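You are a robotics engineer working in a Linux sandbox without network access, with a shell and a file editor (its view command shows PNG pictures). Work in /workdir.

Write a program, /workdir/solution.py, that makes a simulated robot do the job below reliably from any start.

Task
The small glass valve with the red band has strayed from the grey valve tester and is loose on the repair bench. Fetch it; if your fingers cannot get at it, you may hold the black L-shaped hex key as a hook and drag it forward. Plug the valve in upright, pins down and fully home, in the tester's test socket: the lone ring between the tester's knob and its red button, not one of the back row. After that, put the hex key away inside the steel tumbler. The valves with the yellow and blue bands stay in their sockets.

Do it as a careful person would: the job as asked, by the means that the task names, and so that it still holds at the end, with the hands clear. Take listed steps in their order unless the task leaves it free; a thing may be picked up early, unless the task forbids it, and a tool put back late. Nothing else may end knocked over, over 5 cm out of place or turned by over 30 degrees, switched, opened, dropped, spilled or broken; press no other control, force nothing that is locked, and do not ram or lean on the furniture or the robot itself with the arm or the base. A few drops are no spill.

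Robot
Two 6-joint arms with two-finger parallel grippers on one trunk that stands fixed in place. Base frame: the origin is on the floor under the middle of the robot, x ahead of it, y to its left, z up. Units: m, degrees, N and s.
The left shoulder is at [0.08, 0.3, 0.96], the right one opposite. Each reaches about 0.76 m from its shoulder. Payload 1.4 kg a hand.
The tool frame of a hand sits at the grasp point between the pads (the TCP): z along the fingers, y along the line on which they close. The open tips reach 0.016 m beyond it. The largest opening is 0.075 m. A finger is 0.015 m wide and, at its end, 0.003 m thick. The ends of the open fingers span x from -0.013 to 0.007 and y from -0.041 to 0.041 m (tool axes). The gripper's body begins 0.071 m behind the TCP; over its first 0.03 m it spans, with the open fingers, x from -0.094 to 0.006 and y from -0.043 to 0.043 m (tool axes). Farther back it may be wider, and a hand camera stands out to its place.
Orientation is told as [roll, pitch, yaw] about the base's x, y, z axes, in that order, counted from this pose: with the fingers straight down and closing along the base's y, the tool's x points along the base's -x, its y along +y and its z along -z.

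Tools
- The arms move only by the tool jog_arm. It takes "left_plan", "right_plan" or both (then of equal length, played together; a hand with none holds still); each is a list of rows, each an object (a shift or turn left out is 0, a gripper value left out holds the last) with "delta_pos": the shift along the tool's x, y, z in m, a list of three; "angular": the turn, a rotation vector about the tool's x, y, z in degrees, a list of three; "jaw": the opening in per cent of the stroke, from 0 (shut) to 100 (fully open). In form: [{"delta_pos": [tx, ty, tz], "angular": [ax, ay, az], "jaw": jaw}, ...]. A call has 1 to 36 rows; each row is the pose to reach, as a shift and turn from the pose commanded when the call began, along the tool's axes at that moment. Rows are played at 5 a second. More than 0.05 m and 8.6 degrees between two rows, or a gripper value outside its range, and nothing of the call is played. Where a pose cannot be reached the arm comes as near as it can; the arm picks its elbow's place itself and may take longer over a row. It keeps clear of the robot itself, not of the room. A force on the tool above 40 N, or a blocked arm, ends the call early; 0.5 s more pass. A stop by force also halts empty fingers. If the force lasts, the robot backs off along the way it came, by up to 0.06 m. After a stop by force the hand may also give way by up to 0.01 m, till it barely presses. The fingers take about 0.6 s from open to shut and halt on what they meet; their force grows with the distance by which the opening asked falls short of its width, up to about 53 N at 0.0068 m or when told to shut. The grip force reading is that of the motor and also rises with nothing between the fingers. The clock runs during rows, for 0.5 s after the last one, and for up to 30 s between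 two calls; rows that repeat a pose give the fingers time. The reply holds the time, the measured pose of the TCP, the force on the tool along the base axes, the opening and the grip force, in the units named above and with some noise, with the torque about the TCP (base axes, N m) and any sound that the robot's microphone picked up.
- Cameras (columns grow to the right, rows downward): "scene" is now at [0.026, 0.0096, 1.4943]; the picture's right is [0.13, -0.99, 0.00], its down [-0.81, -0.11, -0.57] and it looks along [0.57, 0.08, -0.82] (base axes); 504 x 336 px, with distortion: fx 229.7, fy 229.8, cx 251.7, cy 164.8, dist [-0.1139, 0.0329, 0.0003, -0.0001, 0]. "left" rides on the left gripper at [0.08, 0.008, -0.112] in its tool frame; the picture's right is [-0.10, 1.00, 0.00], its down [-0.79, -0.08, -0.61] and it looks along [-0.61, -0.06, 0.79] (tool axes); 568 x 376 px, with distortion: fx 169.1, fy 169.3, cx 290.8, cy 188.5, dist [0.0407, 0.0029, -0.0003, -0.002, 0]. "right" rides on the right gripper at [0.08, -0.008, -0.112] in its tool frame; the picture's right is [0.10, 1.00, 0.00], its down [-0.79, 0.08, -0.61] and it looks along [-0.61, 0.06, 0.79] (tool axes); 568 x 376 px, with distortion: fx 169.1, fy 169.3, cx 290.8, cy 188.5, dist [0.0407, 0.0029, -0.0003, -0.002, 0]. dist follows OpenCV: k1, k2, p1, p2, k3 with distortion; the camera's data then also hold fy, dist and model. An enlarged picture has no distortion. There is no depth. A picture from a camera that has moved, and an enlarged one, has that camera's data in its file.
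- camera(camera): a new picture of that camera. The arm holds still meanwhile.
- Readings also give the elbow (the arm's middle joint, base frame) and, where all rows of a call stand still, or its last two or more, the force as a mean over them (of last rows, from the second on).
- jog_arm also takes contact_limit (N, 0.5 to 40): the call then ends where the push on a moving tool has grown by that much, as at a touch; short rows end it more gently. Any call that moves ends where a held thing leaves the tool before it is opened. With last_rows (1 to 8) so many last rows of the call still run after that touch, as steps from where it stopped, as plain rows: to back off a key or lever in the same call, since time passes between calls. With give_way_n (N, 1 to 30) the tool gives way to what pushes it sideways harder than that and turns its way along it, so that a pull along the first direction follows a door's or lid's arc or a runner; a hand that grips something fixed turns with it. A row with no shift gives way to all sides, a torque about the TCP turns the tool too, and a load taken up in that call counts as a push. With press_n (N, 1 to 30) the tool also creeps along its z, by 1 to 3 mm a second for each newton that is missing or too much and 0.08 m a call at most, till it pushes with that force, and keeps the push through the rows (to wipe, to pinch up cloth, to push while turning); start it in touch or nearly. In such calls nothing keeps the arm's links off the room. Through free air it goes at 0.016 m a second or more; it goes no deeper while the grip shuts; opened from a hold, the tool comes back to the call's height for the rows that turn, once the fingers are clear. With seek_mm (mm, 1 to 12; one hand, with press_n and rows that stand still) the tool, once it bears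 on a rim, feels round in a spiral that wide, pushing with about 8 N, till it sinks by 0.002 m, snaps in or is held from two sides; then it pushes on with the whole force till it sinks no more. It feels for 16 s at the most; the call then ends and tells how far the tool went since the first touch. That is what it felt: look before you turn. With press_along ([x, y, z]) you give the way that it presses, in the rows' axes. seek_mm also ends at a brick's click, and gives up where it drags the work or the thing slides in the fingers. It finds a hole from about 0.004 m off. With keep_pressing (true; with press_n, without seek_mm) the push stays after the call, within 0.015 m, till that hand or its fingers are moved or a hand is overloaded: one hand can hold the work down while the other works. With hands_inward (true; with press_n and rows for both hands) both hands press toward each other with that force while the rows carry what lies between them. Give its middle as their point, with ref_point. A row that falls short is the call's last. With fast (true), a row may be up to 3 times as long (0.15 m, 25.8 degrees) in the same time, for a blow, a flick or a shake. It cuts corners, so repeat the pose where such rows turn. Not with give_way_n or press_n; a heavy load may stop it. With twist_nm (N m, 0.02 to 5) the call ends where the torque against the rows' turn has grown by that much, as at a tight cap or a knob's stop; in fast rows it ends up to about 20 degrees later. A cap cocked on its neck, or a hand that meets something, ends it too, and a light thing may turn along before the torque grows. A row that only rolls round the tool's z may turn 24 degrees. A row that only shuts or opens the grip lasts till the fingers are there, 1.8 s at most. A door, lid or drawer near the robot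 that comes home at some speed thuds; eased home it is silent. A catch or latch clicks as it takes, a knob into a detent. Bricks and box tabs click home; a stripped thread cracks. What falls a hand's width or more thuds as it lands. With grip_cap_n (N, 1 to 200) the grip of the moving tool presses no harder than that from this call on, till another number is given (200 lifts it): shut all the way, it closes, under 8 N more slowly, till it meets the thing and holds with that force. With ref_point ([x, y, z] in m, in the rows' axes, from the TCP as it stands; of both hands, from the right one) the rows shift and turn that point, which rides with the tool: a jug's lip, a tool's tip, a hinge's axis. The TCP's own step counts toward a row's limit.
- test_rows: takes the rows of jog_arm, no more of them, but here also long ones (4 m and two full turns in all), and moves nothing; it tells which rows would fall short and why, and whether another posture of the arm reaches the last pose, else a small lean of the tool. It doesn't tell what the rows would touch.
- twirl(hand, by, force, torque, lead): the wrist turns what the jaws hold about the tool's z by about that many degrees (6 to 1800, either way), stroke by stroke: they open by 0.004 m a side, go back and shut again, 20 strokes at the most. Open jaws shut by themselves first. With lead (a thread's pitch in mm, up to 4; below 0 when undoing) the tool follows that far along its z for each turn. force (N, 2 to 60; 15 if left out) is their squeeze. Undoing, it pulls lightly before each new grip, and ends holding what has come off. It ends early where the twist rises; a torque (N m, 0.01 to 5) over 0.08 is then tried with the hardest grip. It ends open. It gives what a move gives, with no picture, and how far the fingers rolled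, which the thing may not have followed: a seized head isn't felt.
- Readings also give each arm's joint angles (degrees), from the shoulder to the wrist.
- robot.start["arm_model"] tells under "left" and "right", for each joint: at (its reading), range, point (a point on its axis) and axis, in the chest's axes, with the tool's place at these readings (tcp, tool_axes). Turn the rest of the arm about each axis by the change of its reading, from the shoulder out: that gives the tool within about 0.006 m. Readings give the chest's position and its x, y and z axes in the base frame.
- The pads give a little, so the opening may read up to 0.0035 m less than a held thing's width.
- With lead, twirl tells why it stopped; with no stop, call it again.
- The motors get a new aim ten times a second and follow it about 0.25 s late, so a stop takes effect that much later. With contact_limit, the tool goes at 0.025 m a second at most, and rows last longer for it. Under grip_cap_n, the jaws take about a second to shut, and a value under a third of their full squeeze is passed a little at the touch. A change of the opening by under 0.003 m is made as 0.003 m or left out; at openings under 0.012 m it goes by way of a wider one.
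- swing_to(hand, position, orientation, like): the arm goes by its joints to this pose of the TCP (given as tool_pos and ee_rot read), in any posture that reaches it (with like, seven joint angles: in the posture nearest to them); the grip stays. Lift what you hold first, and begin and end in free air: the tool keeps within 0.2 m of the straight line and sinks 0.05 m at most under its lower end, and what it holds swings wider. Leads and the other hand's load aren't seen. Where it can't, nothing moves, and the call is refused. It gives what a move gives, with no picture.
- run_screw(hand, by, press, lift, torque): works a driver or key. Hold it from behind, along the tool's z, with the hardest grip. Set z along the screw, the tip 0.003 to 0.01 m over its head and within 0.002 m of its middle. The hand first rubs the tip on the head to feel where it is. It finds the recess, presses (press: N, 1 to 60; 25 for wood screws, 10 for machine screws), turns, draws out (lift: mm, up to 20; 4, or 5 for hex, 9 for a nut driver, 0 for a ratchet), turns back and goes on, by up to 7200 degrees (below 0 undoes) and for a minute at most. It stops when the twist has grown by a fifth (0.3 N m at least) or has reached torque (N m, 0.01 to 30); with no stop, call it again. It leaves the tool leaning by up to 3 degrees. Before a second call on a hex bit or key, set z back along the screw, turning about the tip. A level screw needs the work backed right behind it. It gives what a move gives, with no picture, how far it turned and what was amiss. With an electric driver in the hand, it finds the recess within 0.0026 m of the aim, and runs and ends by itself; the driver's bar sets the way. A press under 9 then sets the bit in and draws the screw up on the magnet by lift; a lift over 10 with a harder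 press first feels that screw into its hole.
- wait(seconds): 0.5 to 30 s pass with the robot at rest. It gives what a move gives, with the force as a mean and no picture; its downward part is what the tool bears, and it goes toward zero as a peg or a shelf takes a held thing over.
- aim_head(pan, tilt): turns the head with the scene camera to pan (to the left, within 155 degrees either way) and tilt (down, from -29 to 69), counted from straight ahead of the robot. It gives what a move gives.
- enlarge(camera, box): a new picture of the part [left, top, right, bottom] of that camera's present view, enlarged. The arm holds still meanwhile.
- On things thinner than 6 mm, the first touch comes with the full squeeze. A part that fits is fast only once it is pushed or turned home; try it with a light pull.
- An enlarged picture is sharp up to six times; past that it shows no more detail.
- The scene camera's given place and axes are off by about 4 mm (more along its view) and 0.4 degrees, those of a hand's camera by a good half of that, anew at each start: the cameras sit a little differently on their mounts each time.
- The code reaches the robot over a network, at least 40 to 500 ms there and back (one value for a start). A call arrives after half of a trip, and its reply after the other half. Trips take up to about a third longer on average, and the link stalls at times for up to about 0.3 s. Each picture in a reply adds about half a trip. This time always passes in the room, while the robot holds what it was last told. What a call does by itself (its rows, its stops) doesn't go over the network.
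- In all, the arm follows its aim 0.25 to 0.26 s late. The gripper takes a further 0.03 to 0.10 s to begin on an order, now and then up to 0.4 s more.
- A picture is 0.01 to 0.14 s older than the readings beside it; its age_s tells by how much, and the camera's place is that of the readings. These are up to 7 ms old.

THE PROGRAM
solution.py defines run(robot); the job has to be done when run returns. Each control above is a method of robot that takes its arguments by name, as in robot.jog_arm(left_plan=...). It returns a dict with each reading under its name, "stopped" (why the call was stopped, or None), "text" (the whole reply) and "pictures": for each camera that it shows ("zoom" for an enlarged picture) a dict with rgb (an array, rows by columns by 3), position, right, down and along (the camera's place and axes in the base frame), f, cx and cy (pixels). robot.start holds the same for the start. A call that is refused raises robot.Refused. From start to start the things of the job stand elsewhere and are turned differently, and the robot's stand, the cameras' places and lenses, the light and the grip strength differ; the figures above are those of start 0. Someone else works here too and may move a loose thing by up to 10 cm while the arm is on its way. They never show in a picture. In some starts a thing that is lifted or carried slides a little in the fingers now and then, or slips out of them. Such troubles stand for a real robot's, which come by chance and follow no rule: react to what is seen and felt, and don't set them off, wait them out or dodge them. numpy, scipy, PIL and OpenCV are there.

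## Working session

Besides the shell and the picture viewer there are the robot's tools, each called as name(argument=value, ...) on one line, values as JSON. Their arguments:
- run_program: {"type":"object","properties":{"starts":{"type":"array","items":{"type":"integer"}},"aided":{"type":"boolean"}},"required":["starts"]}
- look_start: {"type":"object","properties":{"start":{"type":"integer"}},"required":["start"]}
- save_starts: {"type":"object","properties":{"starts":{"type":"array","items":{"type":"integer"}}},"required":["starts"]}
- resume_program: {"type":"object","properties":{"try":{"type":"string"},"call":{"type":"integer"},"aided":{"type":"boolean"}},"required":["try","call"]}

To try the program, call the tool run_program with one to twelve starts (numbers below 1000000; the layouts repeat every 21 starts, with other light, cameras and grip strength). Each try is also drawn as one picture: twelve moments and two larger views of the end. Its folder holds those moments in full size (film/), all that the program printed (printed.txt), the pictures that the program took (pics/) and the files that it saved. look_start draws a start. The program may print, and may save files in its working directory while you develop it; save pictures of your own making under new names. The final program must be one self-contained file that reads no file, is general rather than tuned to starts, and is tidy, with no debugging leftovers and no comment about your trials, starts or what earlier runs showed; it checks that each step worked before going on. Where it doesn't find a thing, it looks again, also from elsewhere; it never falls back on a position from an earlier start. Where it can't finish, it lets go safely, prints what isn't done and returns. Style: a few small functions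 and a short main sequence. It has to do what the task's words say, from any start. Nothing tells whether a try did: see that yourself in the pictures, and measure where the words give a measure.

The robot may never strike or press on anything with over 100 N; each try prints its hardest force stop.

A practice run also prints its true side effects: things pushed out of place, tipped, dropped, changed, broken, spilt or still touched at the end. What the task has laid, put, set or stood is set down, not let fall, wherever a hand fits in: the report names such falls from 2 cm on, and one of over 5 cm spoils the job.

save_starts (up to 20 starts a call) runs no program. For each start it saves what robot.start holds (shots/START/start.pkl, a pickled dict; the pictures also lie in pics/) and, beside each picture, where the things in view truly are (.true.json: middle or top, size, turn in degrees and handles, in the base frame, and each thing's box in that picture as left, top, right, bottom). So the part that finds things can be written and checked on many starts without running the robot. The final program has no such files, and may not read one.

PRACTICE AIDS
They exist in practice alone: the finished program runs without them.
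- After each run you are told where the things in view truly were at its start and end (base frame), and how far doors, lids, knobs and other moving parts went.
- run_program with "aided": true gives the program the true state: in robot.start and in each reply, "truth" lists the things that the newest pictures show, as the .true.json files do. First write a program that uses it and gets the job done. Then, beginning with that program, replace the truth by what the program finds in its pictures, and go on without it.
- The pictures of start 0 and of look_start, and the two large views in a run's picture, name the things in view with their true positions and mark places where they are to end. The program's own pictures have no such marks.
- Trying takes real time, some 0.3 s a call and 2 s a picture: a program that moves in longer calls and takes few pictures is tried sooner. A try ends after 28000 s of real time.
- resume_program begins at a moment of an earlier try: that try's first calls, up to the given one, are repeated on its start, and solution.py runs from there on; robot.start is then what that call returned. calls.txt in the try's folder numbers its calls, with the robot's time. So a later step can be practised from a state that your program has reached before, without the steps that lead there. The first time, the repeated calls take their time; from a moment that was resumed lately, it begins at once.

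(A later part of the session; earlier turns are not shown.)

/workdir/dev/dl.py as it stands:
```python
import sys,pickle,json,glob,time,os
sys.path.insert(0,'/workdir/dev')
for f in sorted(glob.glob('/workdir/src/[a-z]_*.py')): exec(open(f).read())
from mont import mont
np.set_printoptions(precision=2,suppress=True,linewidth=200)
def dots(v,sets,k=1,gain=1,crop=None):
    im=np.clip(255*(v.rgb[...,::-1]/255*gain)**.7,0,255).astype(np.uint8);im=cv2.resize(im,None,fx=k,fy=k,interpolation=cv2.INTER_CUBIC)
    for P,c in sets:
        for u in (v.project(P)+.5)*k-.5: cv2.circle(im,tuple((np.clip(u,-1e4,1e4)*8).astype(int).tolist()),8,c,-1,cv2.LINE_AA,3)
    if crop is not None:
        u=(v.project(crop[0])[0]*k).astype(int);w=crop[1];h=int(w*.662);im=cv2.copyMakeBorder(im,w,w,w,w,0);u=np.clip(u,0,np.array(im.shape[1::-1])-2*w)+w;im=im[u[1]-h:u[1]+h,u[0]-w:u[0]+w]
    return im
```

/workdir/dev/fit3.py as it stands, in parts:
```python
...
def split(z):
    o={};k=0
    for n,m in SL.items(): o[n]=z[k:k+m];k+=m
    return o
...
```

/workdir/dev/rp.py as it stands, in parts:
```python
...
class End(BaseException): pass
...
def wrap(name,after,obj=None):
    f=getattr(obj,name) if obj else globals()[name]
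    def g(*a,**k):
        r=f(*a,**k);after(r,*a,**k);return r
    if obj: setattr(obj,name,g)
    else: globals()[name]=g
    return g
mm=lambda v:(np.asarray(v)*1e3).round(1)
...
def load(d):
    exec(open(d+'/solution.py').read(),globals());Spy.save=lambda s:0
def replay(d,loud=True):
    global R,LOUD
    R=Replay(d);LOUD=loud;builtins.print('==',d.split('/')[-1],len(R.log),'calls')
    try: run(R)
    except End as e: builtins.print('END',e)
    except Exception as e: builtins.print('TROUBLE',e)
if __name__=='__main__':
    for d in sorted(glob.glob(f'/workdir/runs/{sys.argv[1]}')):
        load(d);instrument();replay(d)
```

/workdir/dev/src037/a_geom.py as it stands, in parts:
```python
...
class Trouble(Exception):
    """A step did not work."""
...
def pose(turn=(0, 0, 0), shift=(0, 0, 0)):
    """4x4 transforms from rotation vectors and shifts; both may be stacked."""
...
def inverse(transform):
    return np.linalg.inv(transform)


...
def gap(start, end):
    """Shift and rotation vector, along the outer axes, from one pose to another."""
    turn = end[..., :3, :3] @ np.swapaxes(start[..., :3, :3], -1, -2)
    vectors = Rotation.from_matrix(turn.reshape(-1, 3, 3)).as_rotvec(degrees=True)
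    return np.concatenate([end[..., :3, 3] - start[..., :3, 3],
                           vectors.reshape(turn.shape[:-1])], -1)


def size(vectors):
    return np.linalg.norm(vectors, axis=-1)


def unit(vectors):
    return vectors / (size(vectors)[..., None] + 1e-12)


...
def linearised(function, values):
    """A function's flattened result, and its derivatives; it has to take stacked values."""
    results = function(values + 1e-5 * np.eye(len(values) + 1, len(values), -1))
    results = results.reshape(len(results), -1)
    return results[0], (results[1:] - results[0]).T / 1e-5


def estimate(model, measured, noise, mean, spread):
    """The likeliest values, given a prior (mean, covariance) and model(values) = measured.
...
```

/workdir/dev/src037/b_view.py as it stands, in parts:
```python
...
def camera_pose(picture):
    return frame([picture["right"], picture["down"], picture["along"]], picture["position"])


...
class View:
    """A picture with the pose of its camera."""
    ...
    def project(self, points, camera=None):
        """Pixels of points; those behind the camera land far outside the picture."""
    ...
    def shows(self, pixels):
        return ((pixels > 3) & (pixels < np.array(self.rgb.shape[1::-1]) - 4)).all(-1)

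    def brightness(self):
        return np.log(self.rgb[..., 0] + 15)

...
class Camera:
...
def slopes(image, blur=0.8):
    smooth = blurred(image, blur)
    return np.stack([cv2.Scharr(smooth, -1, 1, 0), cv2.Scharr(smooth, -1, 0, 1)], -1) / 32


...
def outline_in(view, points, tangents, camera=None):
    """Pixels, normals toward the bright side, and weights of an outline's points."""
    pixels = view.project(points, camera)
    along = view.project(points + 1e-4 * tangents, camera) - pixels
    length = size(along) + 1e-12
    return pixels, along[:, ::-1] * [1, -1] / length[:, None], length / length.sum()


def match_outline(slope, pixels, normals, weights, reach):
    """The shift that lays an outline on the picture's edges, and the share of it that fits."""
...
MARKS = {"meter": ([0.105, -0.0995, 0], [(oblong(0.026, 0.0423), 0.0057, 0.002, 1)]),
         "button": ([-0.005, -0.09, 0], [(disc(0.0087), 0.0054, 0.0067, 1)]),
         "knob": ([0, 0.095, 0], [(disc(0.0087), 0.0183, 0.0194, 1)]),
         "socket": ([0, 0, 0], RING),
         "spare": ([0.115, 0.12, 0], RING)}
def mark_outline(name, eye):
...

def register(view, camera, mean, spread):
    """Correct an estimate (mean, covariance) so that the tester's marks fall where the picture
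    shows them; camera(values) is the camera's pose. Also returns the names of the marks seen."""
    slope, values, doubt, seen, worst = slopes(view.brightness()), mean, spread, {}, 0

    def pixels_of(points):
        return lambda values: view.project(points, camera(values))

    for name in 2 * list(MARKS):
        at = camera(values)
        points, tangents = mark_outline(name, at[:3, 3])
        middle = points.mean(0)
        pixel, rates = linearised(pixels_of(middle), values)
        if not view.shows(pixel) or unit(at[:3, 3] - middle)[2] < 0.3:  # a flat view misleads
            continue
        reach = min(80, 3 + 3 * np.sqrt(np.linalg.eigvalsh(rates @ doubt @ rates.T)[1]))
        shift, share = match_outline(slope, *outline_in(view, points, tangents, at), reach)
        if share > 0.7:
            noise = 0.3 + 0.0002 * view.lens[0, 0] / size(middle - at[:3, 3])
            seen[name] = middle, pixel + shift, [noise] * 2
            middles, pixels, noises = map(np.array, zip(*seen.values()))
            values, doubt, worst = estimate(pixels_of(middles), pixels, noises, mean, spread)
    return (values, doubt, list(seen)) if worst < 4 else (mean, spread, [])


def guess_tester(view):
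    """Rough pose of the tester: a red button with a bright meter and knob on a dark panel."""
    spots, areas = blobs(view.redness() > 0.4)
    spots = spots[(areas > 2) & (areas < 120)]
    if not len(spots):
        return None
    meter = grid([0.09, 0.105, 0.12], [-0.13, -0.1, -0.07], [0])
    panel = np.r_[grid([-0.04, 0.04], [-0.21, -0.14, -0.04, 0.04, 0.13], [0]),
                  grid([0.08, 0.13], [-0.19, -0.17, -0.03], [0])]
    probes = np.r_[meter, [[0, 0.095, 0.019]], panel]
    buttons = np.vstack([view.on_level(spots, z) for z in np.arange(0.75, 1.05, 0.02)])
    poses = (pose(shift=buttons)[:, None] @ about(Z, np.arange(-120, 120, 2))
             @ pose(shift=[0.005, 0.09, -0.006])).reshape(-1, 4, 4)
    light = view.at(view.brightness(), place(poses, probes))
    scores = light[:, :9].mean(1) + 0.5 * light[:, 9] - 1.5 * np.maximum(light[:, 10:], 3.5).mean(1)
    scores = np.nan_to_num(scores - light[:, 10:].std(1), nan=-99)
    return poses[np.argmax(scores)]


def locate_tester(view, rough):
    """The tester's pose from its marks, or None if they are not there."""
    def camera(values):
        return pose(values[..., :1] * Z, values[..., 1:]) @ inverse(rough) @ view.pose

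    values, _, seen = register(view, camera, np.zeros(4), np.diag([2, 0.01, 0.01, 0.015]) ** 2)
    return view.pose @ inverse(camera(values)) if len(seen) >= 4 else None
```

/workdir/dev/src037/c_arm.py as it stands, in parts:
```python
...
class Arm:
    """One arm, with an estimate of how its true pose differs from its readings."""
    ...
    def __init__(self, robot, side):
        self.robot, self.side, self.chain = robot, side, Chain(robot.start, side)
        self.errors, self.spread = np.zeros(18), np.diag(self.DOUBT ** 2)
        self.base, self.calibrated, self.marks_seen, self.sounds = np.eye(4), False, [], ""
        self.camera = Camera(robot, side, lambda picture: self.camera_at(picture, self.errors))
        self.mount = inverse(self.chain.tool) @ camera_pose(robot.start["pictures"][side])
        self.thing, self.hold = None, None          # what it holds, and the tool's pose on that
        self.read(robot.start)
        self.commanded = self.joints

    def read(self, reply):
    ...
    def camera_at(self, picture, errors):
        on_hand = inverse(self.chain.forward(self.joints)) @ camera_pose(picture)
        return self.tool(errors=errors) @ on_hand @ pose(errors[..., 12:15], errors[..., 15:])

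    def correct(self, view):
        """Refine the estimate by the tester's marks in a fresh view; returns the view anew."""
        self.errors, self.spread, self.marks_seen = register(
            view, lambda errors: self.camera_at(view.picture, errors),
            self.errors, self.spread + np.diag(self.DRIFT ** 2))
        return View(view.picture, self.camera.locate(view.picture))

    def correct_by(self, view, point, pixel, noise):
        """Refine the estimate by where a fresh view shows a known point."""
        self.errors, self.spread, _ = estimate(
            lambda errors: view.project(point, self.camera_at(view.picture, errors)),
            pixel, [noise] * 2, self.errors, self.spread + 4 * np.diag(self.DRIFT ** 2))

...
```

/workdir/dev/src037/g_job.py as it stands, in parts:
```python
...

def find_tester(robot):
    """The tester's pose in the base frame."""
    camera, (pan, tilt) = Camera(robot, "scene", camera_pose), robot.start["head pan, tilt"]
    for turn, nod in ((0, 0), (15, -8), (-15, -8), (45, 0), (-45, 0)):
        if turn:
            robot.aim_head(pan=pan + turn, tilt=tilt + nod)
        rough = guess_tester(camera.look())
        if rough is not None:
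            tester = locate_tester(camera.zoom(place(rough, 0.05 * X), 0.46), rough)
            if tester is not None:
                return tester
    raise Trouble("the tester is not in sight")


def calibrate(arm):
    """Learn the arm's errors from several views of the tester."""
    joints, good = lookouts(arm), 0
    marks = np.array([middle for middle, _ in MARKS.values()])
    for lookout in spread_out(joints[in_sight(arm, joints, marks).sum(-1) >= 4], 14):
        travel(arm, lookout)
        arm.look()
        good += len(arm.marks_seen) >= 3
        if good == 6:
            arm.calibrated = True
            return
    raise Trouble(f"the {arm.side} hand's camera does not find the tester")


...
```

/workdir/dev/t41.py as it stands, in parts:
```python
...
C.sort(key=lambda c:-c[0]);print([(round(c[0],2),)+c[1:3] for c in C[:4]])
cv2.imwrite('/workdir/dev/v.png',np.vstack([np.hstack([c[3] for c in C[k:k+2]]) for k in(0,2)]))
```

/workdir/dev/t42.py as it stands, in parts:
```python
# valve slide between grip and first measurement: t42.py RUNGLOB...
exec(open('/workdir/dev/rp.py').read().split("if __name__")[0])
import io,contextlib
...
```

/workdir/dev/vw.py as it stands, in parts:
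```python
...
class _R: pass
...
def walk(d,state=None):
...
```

run_program(starts=[149,130,132,123,153,155,141,162], aided=true)

```text
start 149: the program ran to its end; ended at 321 s after 184 calls; force stops 0; side effects: none; picture: runs/037_start149/film.png
truly, at the start (base frame, m): banded valve middle [0.304, 0.686, 0.853], turned 45.0 degrees; valve tester test socket middle [0.436, 0.45, 0.892], turned -45.0 degrees; hex key middle [0.209, 0.53, 0.822], turned -71.0 degrees; steel tumbler middle [0.598, 0.222, 0.865], turned -75.0 degrees; small parts drawer middle [0.132, 0.768, 0.716], slid to 0.0 (shut 0.0, open 0.3); soldering iron middle [0.213, 0.892, 0.863], turned -45.0 degrees; solder reel middle [0.28, 0.803, 0.834], turned 45.0 degrees; soldering iron stand middle [0.195, 0.874, 0.846], turned -45.0 degrees; iron cord middle [0.032, 0.912, 0.826]; heater voltage knob middle [0.368, 0.517, 0.899], turned to 0.0 degrees (shut 0.0, open 120.0); banded valve middle [0.467, 0.581, 0.918], turned -45.0 degrees; extractor power switch middle [0.441, 0.787, 0.861], turned to -7.0 degrees (shut -7.0, open 7.0); fume extractor middle [0.436, 0.846, 0.917], turned -45.0 degrees; extractor fan middle [0.441, 0.851, 0.935], turned to -0.0 degrees (shut 0.0, open 360.0); banded valve middle [0.503, 0.545, 0.918], turned -45.0 degrees
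truly, at the end (base frame, m): banded valve middle [0.436, 0.45, 0.918], turned 8.0 degrees; hex key middle [0.611, 0.216, 0.87], turned 155.0 degrees; steel tumbler middle [0.599, 0.222, 0.865], turned -75.0 degrees; soldering iron middle [0.213, 0.892, 0.863], turned -45.0 degrees; iron cord middle [0.032, 0.912, 0.826]; soldering iron stand middle [0.195, 0.874, 0.846], turned -45.0 degrees; small parts drawer middle [0.132, 0.768, 0.716], slid to 0.0 (shut 0.0, open 0.3); solder reel middle [0.28, 0.803, 0.834], turned 45.0 degrees; heater voltage knob middle [0.368, 0.517, 0.899], turned to 0.0 degrees (shut 0.0, open 120.0)
truly, parts that move: small parts drawer slides from 0 (shut) to 300 (open) mm: 0 at the start, 0 to 0 on the way, 0 at the end; heater voltage knob turns from 0 (shut) to 120 (open) degrees: 0 at the start, 0 to 0 on the way, 0 at the end; extractor power switch turns from -7 (shut) to 7 (open) degrees: -7 at the start, -7 to -7 on the way, -7 at the end; extractor fan turns from 0 (shut) to 360 (open) degrees: -0 at the start, -0 to -0 on the way, -0 at the end; emission test button slides from 0 (shut) to 3 (open) mm: -0 at the start, -0 to -0 on the way, -0 at the end; shorts test button slides from 0 (shut) to 3 (open) mm: -0 at the start, -0 to -0 on the way, -0 at the end; valve tester power switch turns from -7 (shut) to 7 (open) degrees: -7 at the start, -7 to -7 on the way, -7 at the end; string drawer slides from 0 (shut) to 300 (open) mm: 0 at the start, 0 to 0 on the way, 0 at the end
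A try went wrong: the left arm stopped: stopped in row 21 (left hand): the held thing left the tool; the commanded pose is now the measured one.

start 130: the program ran to its end; ended at 208 s after 110 calls; force stops 0; side effects: none; picture: runs/037_start130/film.png
truly, at the start (base frame, m): banded valve middle [0.269, 0.792, 0.853], turned 45.0 degrees; hex key middle [0.141, 0.653, 0.822], turned 123.0 degrees; steel tumbler middle [0.553, 0.294, 0.864], turned 57.0 degrees; shorts test button middle [0.499, 0.45, 0.894], slid to -0.0 (shut 0.0, open 0.003); emission test button middle [0.46, 0.489, 0.894], slid to -0.0 (shut 0.0, open 0.003); pickup winder crank middle [0.649, 0.196, 0.895], turned to 0.0 degrees (shut 0.0, open 360.0); string drawer middle [0.45, 0.521, 0.716], slid to 0.0 (shut 0.0, open 0.3); emission meter needle middle [0.531, 0.563, 0.894], turned to -0.0 degrees (shut 0.0, open 80.0)
truly, at the end (base frame, m): banded valve middle [0.4, 0.556, 0.918], turned 14.0 degrees; valve tester test socket middle [0.4, 0.556, 0.892], turned -45.0 degrees; hex key middle [0.561, 0.294, 0.868], turned 169.0 degrees; steel tumbler middle [0.553, 0.294, 0.864], turned 56.0 degrees; heater voltage knob middle [0.333, 0.623, 0.899], turned to 0.0 degrees (shut 0.0, open 120.0)
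truly, parts that move: shorts test button slides from 0 (shut) to 3 (open) mm: -0 at the start, -0 to -0 on the way, -0 at the end; emission test button slides from 0 (shut) to 3 (open) mm: -0 at the start, -0 to -0 on the way, -0 at the end; pickup winder crank turns from 0 (shut) to 360 (open) degrees: 0 at the start, 0 to 0 on the way, 0 at the end; string drawer slides from 0 (shut) to 300 (open) mm: 0 at the start, 0 to 0 on the way, 0 at the end; emission meter needle turns from 0 (shut) to 80 (open) degrees: -0 at the start, -0 to -0 on the way, -0 at the end; crimping lever turns from -50 (shut) to 3 (open) degrees: -50 at the start, -50 to -50 on the way, -50 at the end; dummy load switch turns from -7 (shut) to 7 (open) degrees: -7 at the start, -7 to -7 on the way, -7 at the end; heater voltage knob turns from 0 (shut) to 120 (open) degrees: 0 at the start, 0 to 0 on the way, 0 at the end

start 132: the program ran to its end; ended at 764 s after 397 calls; force stops 0; side effects: none; picture: runs/037_start132/film.png
truly, at the start (base frame, m): banded valve middle [0.304, 0.757, 0.853], turned 45.0 degrees; valve tester test socket middle [0.436, 0.52, 0.892], turned -45.0 degrees; hex key middle [0.176, 0.658, 0.822], turned -25.0 degrees; steel tumbler middle [0.45, 0.346, 0.864], turned -103.0 degrees; small parts drawer middle [0.132, 0.839, 0.716], slid to 0.0 (shut 0.0, open 0.3); heater voltage knob middle [0.368, 0.588, 0.899], turned to 0.0 degrees (shut 0.0, open 120.0); solder reel middle [0.28, 0.874, 0.834], turned 45.0 degrees; soldering iron middle [0.213, 0.962, 0.863], turned -45.0 degrees; soldering iron stand middle [0.195, 0.945, 0.846], turned -45.0 degrees; iron cord middle [0.032, 0.982, 0.826]; banded valve middle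 [0.467, 0.651, 0.918], turned -45.0 degrees; extractor power switch middle [0.441, 0.858, 0.861], turned to -7.0 degrees (shut -7.0, open 7.0); banded valve middle [0.503, 0.616, 0.918], turned -45.0 degrees; emission test button middle [0.496, 0.453, 0.894], slid to -0.0 (shut 0.0, open 0.003)
truly, at the end (base frame, m): banded valve middle [0.304, 0.757, 0.853], turned 45.0 degrees; valve tester test socket middle [0.436, 0.52, 0.892], turned -45.0 degrees; steel tumbler middle [0.45, 0.346, 0.864], turned -103.0 degrees
truly, parts that move: small parts drawer slides from 0 (shut) to 300 (open) mm: 0 at the start, 0 to 0 on the way, 0 at the end; heater voltage knob turns from 0 (shut) to 120 (open) degrees: 0 at the start, 0 to 0 on the way, 0 at the end; extractor power switch turns from -7 (shut) to 7 (open) degrees: -7 at the start, -7 to -7 on the way, -7 at the end; emission test button slides from 0 (shut) to 3 (open) mm: -0 at the start, -0 to -0 on the way, -0 at the end; extractor fan turns from 0 (shut) to 360 (open) degrees: -0 at the start, -0 to -0 on the way, -0 at the end; shorts test button slides from 0 (shut) to 3 (open) mm: -0 at the start, -0 to -0 on the way, -0 at the end; valve tester power switch turns from -7 (shut) to 7 (open) degrees: -7 at the start, -7 to -7 on the way, -7 at the end; string drawer slides from 0 (shut) to 300 (open) mm: 0 at the start, 0 to 0 on the way, 0 at the end
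A try went wrong: the left hand's camera does not find the tester.
A try went wrong: the left hand's camera does not find the tester.
A try went wrong: the left hand's camera does not find the tester.
A try went wrong: the left hand's camera does not find the tester.
A try went wrong: the left hand's camera does not find the tester.
A try went wrong: the left hand's camera does not find the tester.
A try went wrong: the left hand's camera does not find the tester.
A try went wrong: the left hand's camera does not find the tester.
A try went wrong: the left hand's camera does not find the tester.
A try went wrong: the left hand's camera does not find the tester.
A try went wrong: the left hand's camera does not find the tester.
A try went wrong: the left hand's camera does not find the tester.
Not done: plugging the valve in and putting the key away, as every try went wrong.

start 123: the program ran to its end; ended at 199 s after 103 calls; force stops 0; side effects: none; picture: runs/037_start123/film.png
truly, at the start (base frame, m): banded valve middle [0.7, 0.32, 0.853], turned 0.0 degrees; valve tester test socket middle [0.626, 0.06, 0.892], turned -90.0 degrees; hex key middle [0.574, 0.285, 0.822], turned -85.0 degrees; steel tumbler middle [0.532, -0.184, 0.864], turned 77.0 degrees; heater voltage knob middle [0.626, 0.155, 0.899], turned to 0.0 degrees (shut 0.0, open 120.0); valve tester power switch middle [0.626, -0.14, 0.896], turned to -7.0 degrees (shut -7.0, open 7.0); shorts test button middle [0.621, -0.085, 0.894], slid to -0.0 (shut 0.0, open 0.003); pickup bobbin middle [0.716, -0.34, 0.895], turned to 0.0 degrees (shut 0.0, open 360.0); crimping lever middle [0.599, -0.55, 1.007], turned to -50.0 degrees (shut -50.0, open 3.0); emission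 test button middle [0.621, -0.03, 0.894], slid to -0.0 (shut 0.0, open 0.003); small parts drawer middle [0.636, 0.5, 0.716], slid to 0.0 (shut 0.0, open 0.3); banded valve middle [0.741, 0.13, 0.918], turned -90.0 degrees; waxing sponge middle [0.536, -0.67, 0.836]; banded valve middle [0.741, 0.08, 0.918], turned -90.0 degrees; soldering iron middle [0.781, 0.53, 0.863], turned -90.0 degrees; string drawer middle [0.636, 0.0, 0.716], slid to 0.0 (shut 0.0, open 0.3)
truly, at the end (base frame, m): banded valve middle [0.626, 0.06, 0.918], turned -29.0 degrees; hex key middle [0.537, -0.193, 0.869], turned 120.0 degrees; steel tumbler middle [0.532, -0.184, 0.864], turned 77.0 degrees; crimping lever middle [0.599, -0.55, 1.007], turned to -50.0 degrees (shut -50.0, open 3.0); waxing sponge middle [0.536, -0.67, 0.836]; pickup winder crank middle [0.548, -0.37, 0.895], turned to 0.0 degrees (shut 0.0, open 360.0)
truly, parts that move: heater voltage knob turns from 0 (shut) to 120 (open) degrees: 0 at the start, 0 to 0 on the way, 0 at the end; valve tester power switch turns from -7 (shut) to 7 (open) degrees: -7 at the start, -7 to -7 on the way, -7 at the end; shorts test button slides from 0 (shut) to 3 (open) mm: -0 at the start, -0 to -0 on the way, -0 at the end; pickup bobbin turns from 0 (shut) to 360 (open) degrees: 0 at the start, 0 to 0 on the way, 0 at the end; crimping lever turns from -50 (shut) to 3 (open) degrees: -50 at the start, -50 to -50 on the way, -50 at the end; emission test button slides from 0 (shut) to 3 (open) mm: -0 at the start, -0 to -0 on the way, -0 at the end; small parts drawer slides from 0 (shut) to 300 (open) mm: 0 at the start, 0 to 0 on the way, 0 at the end; string drawer slides from 0 (shut) to 300 (open) mm: 0 at the start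, 0 to 0 on the way, 0 at the end

start 153: the program ran to its end; ended at 205 s after 109 calls; force stops 0; side effects: none; picture: runs/037_start153/film.png
truly, at the start (base frame, m): banded valve middle [0.304, 0.757, 0.853], turned 45.0 degrees; valve tester test socket middle [0.436, 0.52, 0.892], turned -45.0 degrees; hex key middle [0.176, 0.658, 0.822], turned -25.0 degrees; steel tumbler middle [0.45, 0.346, 0.864], turned -103.0 degrees; small parts drawer middle [0.132, 0.839, 0.716], slid to 0.0 (shut 0.0, open 0.3); heater voltage knob middle [0.368, 0.588, 0.899], turned to 0.0 degrees (shut 0.0, open 120.0); solder reel middle [0.28, 0.874, 0.834], turned 45.0 degrees; soldering iron middle [0.213, 0.962, 0.863], turned -45.0 degrees; soldering iron stand middle [0.195, 0.945, 0.846], turned -45.0 degrees; iron cord middle [0.032, 0.982, 0.826]; banded valve middle [0.467, 0.651, 0.918], turned -45.0 degrees; extractor power switch middle [0.441, 0.858, 0.861], turned to -7.0 degrees (shut -7.0, open 7.0); banded valve middle [0.503, 0.616, 0.918], turned -45.0 degrees; emission test button middle [0.496, 0.453, 0.894], slid to -0.0 (shut 0.0, open 0.003)
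truly, at the end (base frame, m): banded valve middle [0.436, 0.52, 0.918], turned 7.0 degrees; hex key middle [0.449, 0.35, 0.867], turned -82.0 degrees; steel tumbler middle [0.45, 0.345, 0.864], turned -103.0 degrees
truly, parts that move: small parts drawer slides from 0 (shut) to 300 (open) mm: 0 at the start, 0 to 0 on the way, 0 at the end; heater voltage knob turns from 0 (shut) to 120 (open) degrees: 0 at the start, 0 to 0 on the way, 0 at the end; extractor power switch turns from -7 (shut) to 7 (open) degrees: -7 at the start, -7 to -7 on the way, -7 at the end; emission test button slides from 0 (shut) to 3 (open) mm: -0 at the start, -0 to -0 on the way, -0 at the end; extractor fan turns from 0 (shut) to 360 (open) degrees: -0 at the start, -0 to -0 on the way, -0 at the end; shorts test button slides from 0 (shut) to 3 (open) mm: -0 at the start, -0 to -0 on the way, -0 at the end; valve tester power switch turns from -7 (shut) to 7 (open) degrees: -7 at the start, -7 to -7 on the way, -7 at the end; supply voltage knob turns from 0 (shut) to 210 (open) degrees: 0 at the start, 0 to 0 on the way, 0 at the end

start 155: the program ran to its end; ended at 261 s after 126 calls; force stops 0; side effects: none; picture: runs/037_start155/film.png
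truly, at the start (base frame, m): banded valve middle [0.7, 0.37, 0.853], turned 0.0 degrees; valve tester test socket middle [0.626, 0.11, 0.892], turned -90.0 degrees; hex key middle [0.525, 0.423, 0.822], turned -16.0 degrees; steel tumbler middle [0.534, -0.186, 0.864], turned -45.0 degrees; pickup winder crank middle [0.548, -0.32, 0.895], turned to 0.0 degrees (shut 0.0, open 360.0); turns counter reset button middle [0.608, -0.29, 0.944], slid to -0.0 (shut 0.0, open 0.003); heater voltage knob middle [0.626, 0.205, 0.899], turned to 0.0 degrees (shut 0.0, open 120.0); crimping lever middle [0.599, -0.5, 1.007], turned to -50.0 degrees (shut -50.0, open 3.0); valve tester power switch middle [0.626, -0.09, 0.896], turned to -7.0 degrees (shut -7.0, open 7.0); pickup bobbin middle [0.716, -0.29, 0.895], turned to 0.0 degrees (shut 0.0, open 360.0); shorts test button middle [0.621, -0.035, 0.894], slid to -0.0 (shut 0.0, open 0.003); waxing sponge middle [0.536, -0.62, 0.836]; emission test button middle [0.621, 0.02, 0.894], slid to -0.0 (shut 0.0, open 0.003); banded valve middle [0.741, 0.18, 0.918], turned -90.0 degrees; banded valve middle [0.741, 0.13, 0.918], turned -90.0 degrees; small parts drawer middle [0.636, 0.55, 0.716], slid to 0.0 (shut 0.0, open 0.3)
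truly, at the end (base frame, m): banded valve middle [0.626, 0.11, 0.918], turned -25.0 degrees; valve tester test socket middle [0.626, 0.11, 0.892], turned -90.0 degrees; hex key middle [0.542, -0.189, 0.869], turned 149.0 degrees; steel tumbler middle [0.534, -0.186, 0.864], turned -46.0 degrees; crimping lever middle [0.599, -0.5, 1.007], turned to -50.0 degrees (shut -50.0, open 3.0); pickup winder crank middle [0.548, -0.32, 0.895], turned to 0.0 degrees (shut 0.0, open 360.0); waxing sponge middle [0.536, -0.62, 0.836]; turns counter reset button middle [0.608, -0.29, 0.944], slid to -0.0 (shut 0.0, open 0.003)
truly, parts that move: pickup winder crank turns from 0 (shut) to 360 (open) degrees: 0 at the start, 0 to 0 on the way, 0 at the end; turns counter reset button slides from 0 (shut) to 3 (open) mm: -0 at the start, -0 to -0 on the way, -0 at the end; heater voltage knob turns from 0 (shut) to 120 (open) degrees: 0 at the start, 0 to 0 on the way, 0 at the end; crimping lever turns from -50 (shut) to 3 (open) degrees: -50 at the start, -50 to -50 on the way, -50 at the end; valve tester power switch turns from -7 (shut) to 7 (open) degrees: -7 at the start, -7 to -7 on the way, -7 at the end; pickup bobbin turns from 0 (shut) to 360 (open) degrees: 0 at the start, 0 to 0 on the way, 0 at the end; shorts test button slides from 0 (shut) to 3 (open) mm: -0 at the start, -0 to -0 on the way, -0 at the end; emission test button slides from 0 (shut) to 3 (open) mm: -0 at the start, -0 to -0 on the way, -0 at the end

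start 141: the program ran to its end; ended at 233 s after 124 calls; force stops 0; side effects: none; picture: runs/037_start141/film.png
truly, at the start (base frame, m): banded valve middle [0.7, 0.27, 0.853], turned 0.0 degrees; valve tester test socket middle [0.626, 0.01, 0.892], turned -90.0 degrees; hex key middle [0.516, 0.218, 0.822], turned 146.0 degrees; steel tumbler middle [0.53, -0.086, 0.864], turned -95.0 degrees; pickup winder crank middle [0.548, -0.42, 0.895], turned to 0.0 degrees (shut 0.0, open 360.0); turns counter reset button middle [0.608, -0.39, 0.944], slid to -0.0 (shut 0.0, open 0.003); valve tester power switch middle [0.626, -0.19, 0.896], turned to -7.0 degrees (shut -7.0, open 7.0); shorts test button middle [0.621, -0.135, 0.894], slid to -0.0 (shut 0.0, open 0.003); heater voltage knob middle [0.626, 0.105, 0.899], turned to 0.0 degrees (shut 0.0, open 120.0); emission test button middle [0.621, -0.08, 0.894], slid to -0.0 (shut 0.0, open 0.003); small parts drawer middle [0.636, 0.45, 0.716], slid to 0.0 (shut 0.0, open 0.3); solder reel middle [0.766, 0.37, 0.834], turned 0.0 degrees; crimping lever middle [0.599, -0.6, 1.007], turned to -50.0 degrees (shut -50.0, open 3.0); string drawer middle [0.636, -0.05, 0.716], slid to 0.0 (shut 0.0, open 0.3); soldering iron middle [0.781, 0.48, 0.863], turned -90.0 degrees; soldering iron stand middle [0.756, 0.48, 0.846], turned -90.0 degrees
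truly, at the end (base frame, m): banded valve middle [0.626, 0.01, 0.918], turned -24.0 degrees; hex key middle [0.539, -0.095, 0.87], turned 121.0 degrees; steel tumbler middle [0.53, -0.086, 0.864], turned -95.0 degrees; crimping lever middle [0.599, -0.6, 1.007], turned to -50.0 degrees (shut -50.0, open 3.0); pickup winder crank middle [0.548, -0.42, 0.895], turned to 0.0 degrees (shut 0.0, open 360.0); turns counter reset button middle [0.608, -0.39, 0.944], slid to -0.0 (shut 0.0, open 0.003); waxing sponge middle [0.536, -0.72, 0.836]
truly, parts that move: pickup winder crank turns from 0 (shut) to 360 (open) degrees: 0 at the start, 0 to 0 on the way, 0 at the end; turns counter reset button slides from 0 (shut) to 3 (open) mm: -0 at the start, -0 to -0 on the way, -0 at the end; valve tester power switch turns from -7 (shut) to 7 (open) degrees: -7 at the start, -7 to -7 on the way, -7 at the end; shorts test button slides from 0 (shut) to 3 (open) mm: -0 at the start, -0 to -0 on the way, -0 at the end; heater voltage knob turns from 0 (shut) to 120 (open) degrees: 0 at the start, 0 to 0 on the way, 0 at the end; emission test button slides from 0 (shut) to 3 (open) mm: -0 at the start, -0 to -0 on the way, -0 at the end; small parts drawer slides from 0 (shut) to 300 (open) mm: 0 at the start, 0 to 0 on the way, 0 at the end; crimping lever turns from -50 (shut) to 3 (open) degrees: -50 at the start, -50 to -50 on the way, -50 at the end

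start 162: the program ran to its end; ended at 239 s after 119 calls; force stops 0; side effects: none; picture: runs/037_start162/film.png
truly, at the start (base frame, m): banded valve middle [0.7, 0.27, 0.853], turned 0.0 degrees; valve tester test socket middle [0.626, 0.01, 0.892], turned -90.0 degrees; hex key middle [0.516, 0.218, 0.822], turned 146.0 degrees; steel tumbler middle [0.53, -0.086, 0.864], turned -95.0 degrees; pickup winder crank middle [0.548, -0.42, 0.895], turned to 0.0 degrees (shut 0.0, open 360.0); turns counter reset button middle [0.608, -0.39, 0.944], slid to -0.0 (shut 0.0, open 0.003); shorts test button middle [0.621, -0.135, 0.894], slid to -0.0 (shut 0.0, open 0.003); heater voltage knob middle [0.626, 0.105, 0.899], turned to 0.0 degrees (shut 0.0, open 120.0); emission test button middle [0.621, -0.08, 0.894], slid to -0.0 (shut 0.0, open 0.003); small parts drawer middle [0.636, 0.45, 0.716], slid to 0.0 (shut 0.0, open 0.3); solder reel middle [0.766, 0.37, 0.834], turned 0.0 degrees; crimping lever middle [0.599, -0.6, 1.007], turned to -50.0 degrees (shut -50.0, open 3.0); string drawer middle [0.636, -0.05, 0.716], slid to 0.0 (shut 0.0, open 0.3); soldering iron middle [0.781, 0.48, 0.863], turned -90.0 degrees; soldering iron stand middle [0.756, 0.48, 0.846], turned -90.0 degrees; banded valve middle [0.741, 0.08, 0.918], turned -90.0 degrees
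truly, at the end (base frame, m): banded valve middle [0.626, 0.01, 0.918], turned -24.0 degrees; hex key middle [0.536, -0.096, 0.869], turned 126.0 degrees; steel tumbler middle [0.53, -0.086, 0.864], turned -95.0 degrees; crimping lever middle [0.599, -0.6, 1.007], turned to -50.0 degrees (shut -50.0, open 3.0); pickup winder crank middle [0.548, -0.42, 0.895], turned to 0.0 degrees (shut 0.0, open 360.0); waxing sponge middle [0.536, -0.72, 0.836]; turns counter reset button middle [0.608, -0.39, 0.944], slid to -0.0 (shut 0.0, open 0.003)
truly, parts that move: pickup winder crank turns from 0 (shut) to 360 (open) degrees: 0 at the start, 0 to 0 on the way, 0 at the end; turns counter reset button slides from 0 (shut) to 3 (open) mm: -0 at the start, -0 to -0 on the way, -0 at the end; shorts test button slides from 0 (shut) to 3 (open) mm: -0 at the start, -0 to -0 on the way, -0 at the end; heater voltage knob turns from 0 (shut) to 120 (open) degrees: 0 at the start, 0 to 0 on the way, 0 at the end; emission test button slides from 0 (shut) to 3 (open) mm: -0 at the start, -0 to -0 on the way, -0 at the end; small parts drawer slides from 0 (shut) to 300 (open) mm: 0 at the start, 0 to 0 on the way, 0 at the end; crimping lever turns from -50 (shut) to 3 (open) degrees: -50 at the start, -50 to -50 on the way, -50 at the end; string drawer slides from 0 (shut) to 300 (open) mm: 0 at the start, 0 to 0 on the way, 0 at the end
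```

```bash
cd /workdir
cat > dev/t45.py <<'E'
# calibration trace: t45.py RUN nviews
exec(open('/workdir/dev/rp.py').read().split("if __name__")[0])
d='/workdir/runs/'+sys.argv[1];load(d);n=[0];ims=[]
def lk(v,a):
    print(R.i,a.marks_seen,a.errors[:9].round(1),mm(a.errors[9:12]).round(),'sd',np.sqrt(np.diag(a.spread))[:6].round(1));n[0]+=1
    ims.append(dots(v,[(mark_outline(m,v.eye)[0],(0,255,0)) for m in MARKS],1,1.5))
    if n[0]>=int(sys.argv[2]): raise End('')
wrap('look',lk,Arm)
wrap('find_tester',lambda T,r:print('tester',mm(gap(R.S,T)[:3]),gap(R.S,T)[3:]))
replay(d,False)
cv2.imwrite('/workdir/dev/v.png',np.vstack([np.hstack(ims[i:i+2]) for i in (0,2)]))
E
python3 dev/t45.py 034_start132 6; python3 dev/t45.py 037_start132 16
```

```text
== 034_start132 127 calls
tester [ 0.3 -3.9 -2.5] [ 0.   -0.   -0.39]
15 ['button', 'knob', 'socket'] [ 0.1  0.2  0.4  0.  -0.9  0.2 -0.1 -0.1 -0. ] [-1. -0. -2.] sd [2.6 3.  3.  3.  2.3 2.5]
17 ['meter', 'button', 'socket', 'spare'] [ 0.3  0.3  0.4  0.3 -0.7  0.3 -0.1 -0.1 -0. ] [-0.  0. -1.] sd [1.8 1.6 2.4 2.4 1.3 1.4]
19 ['meter', 'button', 'knob', 'socket'] [ 0.2  0.2  0.4  0.2 -0.5  0.2 -0.3 -0.3 -0. ] [ 1. -1. -2.] sd [1.5 1.4 1.9 1.9 0.8 0.6]
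21 ['meter', 'button', 'knob', 'socket'] [ 0.2  0.3 -0.   0.5 -0.5  0.2 -0.3 -0.2 -0. ] [ 0. -2. -3.] sd [1.4 1.  1.1 1.2 0.4 0.5]
23 ['meter', 'button', 'knob', 'socket', 'spare'] [ 0.3  0.  -0.4  1.  -0.5  0.2 -0.4 -0.1 -0. ] [ 0. -2. -6.] sd [1.4 1.  0.9 0.9 0.4 0.4]
25 ['meter', 'button', 'knob', 'socket', 'spare'] [ 0.3 -0.1 -0.9  1.7 -0.4  0.1 -0.5 -0.2 -0. ] [ 2. -1. -9.] sd [1.4 0.7 0.7 0.7 0.2 0.3]
END 
== 037_start132 397 calls
tester [ 0.3 -3.9 -2.6] [ 0.  -0.  -0.4]
15 ['meter'] [ 3.9  5.3  6.6  4.2 -1.  -1.9 -0.3  0.7 -0.5] [ -2. -12. -13.] sd [2.7 3.3 3.1 3.7 3.8 3.8]
17 ['knob'] [ 4.2  8.7  5.2  0.  -2.6 -1.6 -0.8  1.1 -0.6] [ 12.  -3. -29.] sd [2.7 2.8 3.  2.9 3.2 3. ]
20 [] [ 4.2  8.7  5.2  0.  -2.6 -1.6 -0.8  1.1 -0.6] [ 12.  -3. -29.] sd [2.7 2.8 3.  2.9 3.2 3. ]
23 [] [ 4.2  8.7  5.2  0.  -2.6 -1.6 -0.8  1.1 -0.6] [ 12.  -3. -29.] sd [2.7 2.8 3.  2.9 3.2 3. ]
26 [] [ 4.2  8.7  5.2  0.  -2.6 -1.6 -0.8  1.1 -0.6] [ 12.  -3. -29.] sd [2.7 2.8 3.  2.9 3.2 3. ]
28 [] [ 4.2  8.7  5.2  0.  -2.6 -1.6 -0.8  1.1 -0.6] [ 12.  -3. -29.] sd [2.7 2.8 3.  2.9 3.2 3. ]
30 [] [ 4.2  8.7  5.2  0.  -2.6 -1.6 -0.8  1.1 -0.6] [ 12.  -3. -29.] sd [2.7 2.8 3.  2.9 3.2 3. ]
32 ['meter'] [ 8.7 11.3  3.2 -0.8  4.   3.7 -0.2  1.8 -1.2] [ 13. -10. -20.] sd [2.1 2.4 2.8 2.6 2.2 1.2]
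34 [] [ 8.7 11.3  3.2 -0.8  4.   3.7 -0.2  1.8 -1.2] [ 13. -10. -20.] sd [2.1 2.4 2.8 2.6 2.2 1.2]
36 [] [ 8.7 11.3  3.2 -0.8  4.   3.7 -0.2  1.8 -1.2] [ 13. -10. -20.] sd [2.1 2.4 2.8 2.6 2.2 1.2]
38 ['knob'] [12.5  8.3  3.  -2.4  9.   3.2 -2.2  0.4 -1.7] [-17.   6. -49.] sd [1.8 2.1 2.6 2.6 1.6 1. ]
40 ['knob'] [13.3  5.7  7.8 -5.8 10.4  3.1 -1.8 -0.4 -2.3] [ -5.   8. -61.] sd [1.7 1.8 2.5 2.6 1.5 1. ]
42 [] [13.3  5.7  7.8 -5.8 10.4  3.1 -1.8 -0.4 -2.3] [ -5.   8. -61.] sd [1.7 1.8 2.5 2.6 1.5 1. ]
44 [] [13.3  5.7  7.8 -5.8 10.4  3.1 -1.8 -0.4 -2.3] [ -5.   8. -61.] sd [1.7 1.8 2.5 2.6 1.5 1. ]
A try went wrong: the left hand's camera does not find the tester.
50 ['knob'] [ 13.5   2.4  13.3 -11.2  12.2   2.1  -2.   -0.2  -2.2] [ -5.   5. -56.] sd [1.6 1.1 1.7 1.8 1.1 0.4]
52 [] [ 13.5   2.4  13.3 -11.2  12.2   2.1  -2.   -0.2  -2.2] [ -5.   5. -56.] sd [1.6 1.1 1.7 1.8 1.1 0.5]
END 
```

View /workdir/dev/v.png

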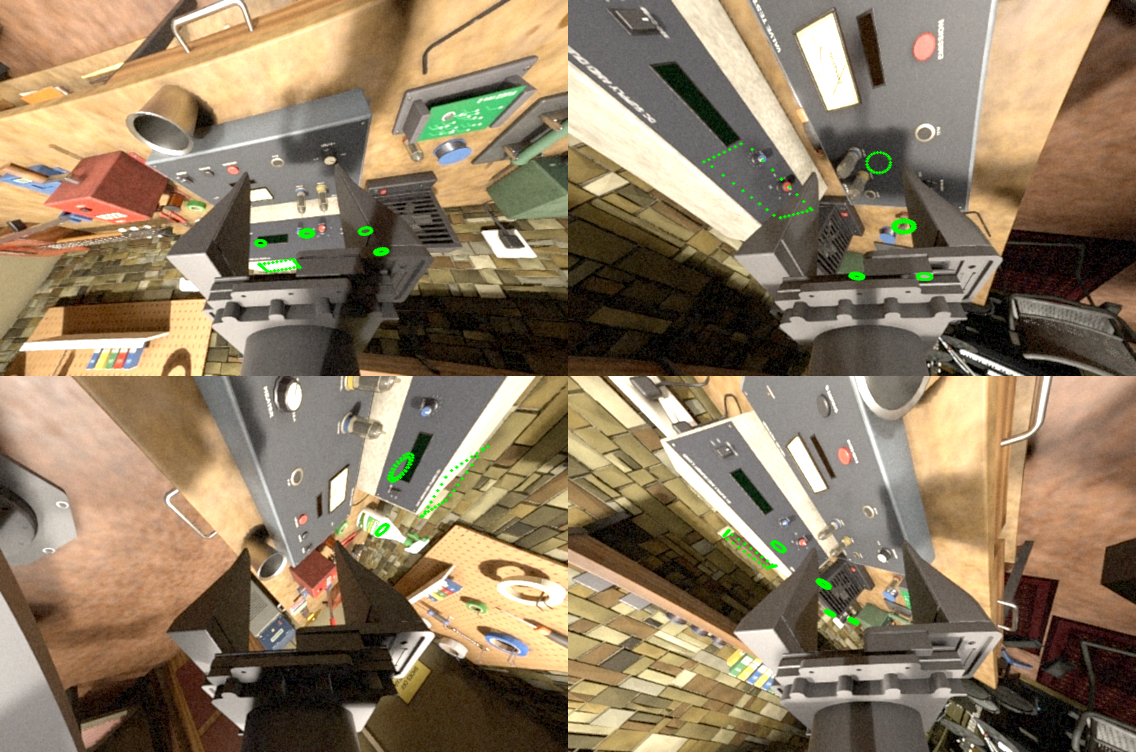

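```bash
cd /workdir; cat dev/vw.py; ls runs/*/log.pkl | wc -l
```

```text
# walk(run): every picture of a logged run as (call, cam, View, truth dict, arm), with the current src
exec(open('/workdir/dev/dl.py').read())
class _R: pass
def truth_frame(start,log):
    al=[t for r in [start]+[l[2] for l in log] for t in r.get('truth') or []]
    g=lambda n:next((np.array(t['centre']) for t in al if t['name']==n),None)
    so,kn=g('valve tester test socket'),g('heater voltage knob')
    if so is None or kn is None:
        v0=next(t for t in al if t['name']=='banded valve' and t['centre'][2]<.86);return pose(v0['yaw']*Z,v0['centre'])@pose(shift=[-.074,-.26,.037])
    return pose(np.round((bearing(kn-so)-90)/5)*5*Z,[so[0],so[1],.89])
def eat(S,r,truth,i):
    for t in r.get('truth') or []:
        c=place(inverse(S),np.array([t['centre']]))[0]
        n={'banded valve':'valve','hex key':'key','steel tumbler':'tumbler'}.get(t['name'])
        if n is None or(n=='valve' and abs(c[0]-.115)<.002 and abs(c[2]-.028)<.002 and min(abs(c[1]-.07),abs(c[1]-.02))<.002):continue
        truth[n]=(c,dict(t,yaw=t['yaw']-bearing(S[:3,0])),i)
def walk(d,state=None):
    d=glob.glob(f'/workdir/runs/*{d}')[0] if '/' not in d else d
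    start,log,_=pickle.load(open(d+'/log.pkl','rb'));r=_R();r.start=start
    if state: r.start,A,base,S=pickle.load(open(f'/workdir/dev/{state}.pkl','rb'))
    else: S=truth_frame(start,log);base=None
    arms={s:Arm(r,s) for s in('left','right')};truth={};eat(S,start,truth,0)
    if state:
        for s,a in arms.items(): a.base=base;a.__dict__.update(A.get(s,{}))
    for i,(n,k,rep) in enumerate(log):
        eat(S,rep,truth,i+1)
        if n not in('camera','enlarge'):
            for a in arms.values(): a.read(rep)
            continue
        cam=k['camera'];p=rep['pictures'][cam if n=='camera' else 'zoom'];tag=cam+('*' if n=='enlarge' else '')
        if cam=='scene':
            if base is None:
                if n=='camera': rough=guess_tester(View(p,camera_pose(p)));continue
                T=locate_tester(View(p,camera_pose(p)),rough)
                if T is None: continue
                base=inverse(T)
                for a in arms.values(): a.base=base
            yield i+1,tag,View(p,base@camera_pose(p)),dict(truth),None
        else:
            a=arms[cam];v=View(p,a.camera.locate(p))
            yield i+1,tag,(a.correct(v) if n=='camera' or size(v.on_level([252,168],0)[0])<.08 else v),dict(truth),a
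mm=lambda v:(np.asarray(v)*1e3).round(1)
93
```

```bash
cd /workdir; cp src/b_view.py /tmp/b_view_old.py; python3 - <<'E'
p='/workdir/src/b_view.py';s=open(p).read()
old=s[s.index('def register(view'):s.index('def guess_tester(view):')]
new='''def follow_marks(view, names, camera, mean, spread):
    """Correct an estimate (mean, covariance), mark by mark, so that the marks fall where the view
    shows them; camera(values) is the camera's pose. Also returns how many were seen."""
    slope, values, doubt, seen, worst = slopes(view.brightness()), mean, spread, {}, 0

    def pixels_of(points):
        return lambda values: view.project(points, camera(values))

    for name in names:
        at = camera(values)
        points, tangents = mark_outline(name, at[:3, 3])
        middle = points.mean(0)
        pixel, rates = linearised(pixels_of(middle), values)
        if not view.shows(pixel) or unit(at[:3, 3] - middle)[2] < 0.3:  # a flat view misleads
            continue
        reach = min(80, 3 + 3 * np.sqrt(np.linalg.eigvalsh(rates @ doubt @ rates.T)[1]))
        shift, share = match_outline(slope, *outline_in(view, points, tangents, at), reach)
        if share > 0.7:
            noise = 0.3 + 0.0002 * view.lens[0, 0] / size(middle - at[:3, 3])
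            seen[name] = middle, pixel + shift, [noise] * 2
            middles, pixels, noises = map(np.array, zip(*seen.values()))
            values, doubt, worst = estimate(pixels_of(middles), pixels, noises, mean, spread)
    return (values, doubt, len(seen)) if worst < 4 else (mean, spread, 0)


def register(view, camera, mean, spread):
    """Follow the marks from each of them in turn, since the first may be mistaken for another
    thing, and keep the estimate that most of them agree with."""
    orders = [np.roll(2 * list(MARKS), -first) for first in range(len(MARKS))]
    return max((follow_marks(view, names, camera, mean, spread) for names in orders),
               key=lambda result: result[2])


'''
s=s.replace(old,new).replace("if len(seen) >= 4 else None","if seen >= 4 else None")
open(p,'w').write(s)
E
cat > dev/t46.py <<'E'
# first-lock test on calibration views: t46.py RUNGLOB...
exec(open('/workdir/dev/vw.py').read())
import collections
rng=np.random.default_rng(0);C=collections.Counter();T=[]
for d in sorted(sum((glob.glob(f'/workdir/runs/{g}') for g in sys.argv[1:]),[])):
    if not os.path.exists(d+'/log.pkl'): continue
    start,log,_=pickle.load(open(d+'/log.pkl','rb'));r=_R();r.start=start;arms={s:Arm(r,s) for s in('left','right')};views=[];base=None
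    for n,k,rep in log:
        if n not in('camera','enlarge'):
            for a in arms.values(): a.read(rep)
        elif k['camera']=='scene':
            if base is None:
                p=rep['pictures']['scene' if n=='camera' else 'zoom'];v=View(p,camera_pose(p))
                if n=='camera': rough=guess_tester(v)
                else: t=locate_tester(v,rough);base=None if t is None else inverse(t)
        elif n=='camera':
            a=arms[k['camera']];views.append((a.joints.copy(),rep['pictures'][k['camera']]))
            if len(views)==6: break
    a.base=base;P=np.diag(Arm.DOUBT**2);m,S=np.zeros(18),P
    for q,p in views:
        a.joints=q;o=register(View(p,np.eye(4)),lambda e:a.camera_at(p,e),m,S+np.diag(Arm.DRIFT**2))
        if o[2]>=3: m,S=o[:2]
    row=[]
    for q,p in views:
        a.joints=q;ref=a.camera_at(p,m);v=View(p,ref);pts=np.array([x for x,_ in MARKS.values()])
        for k in range(2):
            m0=np.zeros(18) if k==0 else m+np.r_[rng.normal(size=6)*3,np.zeros(12)]
            t=time.time();e,_,n=register(v,lambda e:a.camera_at(p,e),m0,P);T.append(time.time()-t)
            err=np.median(size(v.project(pts)-v.project(pts,a.camera_at(p,e))))
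            tag=('good' if err<3 else 'FALSE') if n>=3 else 'none';C[k,tag,n]+=1
            if tag=='FALSE': print(d[-12:],k,n,'%.0f px'%err,flush=True)
print(sorted(C.items()),'%.2fs'%np.mean(T))
E
(timeout 550 python3 dev/t46.py '037*' '035*' '031*' > /tmp/a.txt 2>&1 & timeout 550 python3 dev/t46.py '036*' '034*' > /tmp/b.txt 2>&1; wait); cat /tmp/a.txt /tmp/b.txt | cut -c1-400
```

```text
037_start153 1 3 21 px
037_start162 0 3 12 px
[((0, 'FALSE', 3), 1), ((0, 'good', 3), 5), ((0, 'good', 4), 58), ((0, 'good', 5), 56), ((1, 'FALSE', 3), 1), ((1, 'good', 3), 5), ((1, 'good', 4), 50), ((1, 'good', 5), 55), ((1, 'none', 0), 3), ((1, 'none', 1), 5), ((1, 'none', 2), 1)] 0.60s
[((0, 'good', 3), 5), ((0, 'good', 4), 37), ((0, 'good', 5), 52), ((0, 'none', 0), 2), ((1, 'good', 3), 4), ((1, 'good', 4), 36), ((1, 'good', 5), 47), ((1, 'none', 0), 3), ((1, 'none', 1), 4), ((1, 'none', 2), 2)] 0.64s
```

```bash
cd /workdir; python3 - <<'E'
p='/workdir/src/c_arm.py';s=open(p).read()
old=s[s.index('    def correct(self, view):'):s.index('    def correct_by(')]
new='''    def forget_errors(self):
        self.errors, self.spread = np.zeros(18), np.diag(self.DOUBT ** 2)

    def correct(self, view):
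        """Refine the estimate by the tester's marks in a fresh view; returns the view anew.
        While the estimate is still rough, only four or more marks together are trusted."""
        errors, spread, self.marks_seen = register(
            view, lambda errors: self.camera_at(view.picture, errors),
            self.errors, self.spread + np.diag(self.DRIFT ** 2))
        if self.calibrated or self.marks_seen >= 4:
            self.errors, self.spread = errors, spread
        return View(view.picture, self.camera.locate(view.picture))

'''
s=s.replace(old,new)
old='''        self.errors, self.spread = np.zeros(18), np.diag(self.DOUBT ** 2)
        self.base, self.calibrated, self.marks_seen, self.sounds = np.eye(4), False, [], ""
'''
assert old in s
s=s.replace(old,'''        self.forget_errors()
        self.base, self.calibrated, self.marks_seen, self.sounds = np.eye(4), False, 0, ""
''')
open(p,'w').write(s)
p='/workdir/src/g_job.py';s=open(p).read()
s=s.replace("good += len(arm.marks_seen) >= 3","good += arm.marks_seen >= 4")
s=s.replace('''            return
    raise Trouble(f"the {arm.side} hand's camera does not find''','''            return
    arm.forget_errors()
    raise Trouble(f"the {arm.side} hand's camera does not find''')
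open(p,'w').write(s)
E
grep -n "marks_seen\|forget_errors" src/*.py; dev/build.sh dev/x0.py
python3 - <<'E'
exec(open('/workdir/dev/vw.py').read())
n=0
for i,tag,v,tr,a in walk('/workdir/runs/037_start132'):
    if a is not None:
        print(i,a.marks_seen,a.errors[:6].round(1));n+=1
        if n==8:break
E
```

```text
src/c_arm.py:70:        self.forget_errors()
src/c_arm.py:71:        self.base, self.calibrated, self.marks_seen, self.sounds = np.eye(4), False, 0, ""
src/c_arm.py:137:    def forget_errors(self):
src/c_arm.py:143:        errors, spread, self.marks_seen = register(
src/c_arm.py:146:        if self.calibrated or self.marks_seen >= 4:
src/g_job.py:34:        good += arm.marks_seen >= 4
src/g_job.py:38:    arm.forget_errors()
15 3 [0. 0. 0. 0. 0. 0.]
17 4 [ 0.1  0.3  0.3  0.2 -0.8  0.2]
20 4 [ 0.2  0.4  0.3  0.  -0.3  0.1]
23 4 [ 0.   0.5 -0.   0.4 -0.5 -0. ]
26 5 [ 0.5  0.2 -0.7  1.3 -0.4  0.4]
28 5 [ 0.4  0.1 -1.3  2.1 -0.3  0.1]
30 3 [ 0.4  0.1 -1.3  2.1 -0.3  0.1]
32 5 [ 0.3 -0.  -0.5  1.4 -0.2  0.1]
```

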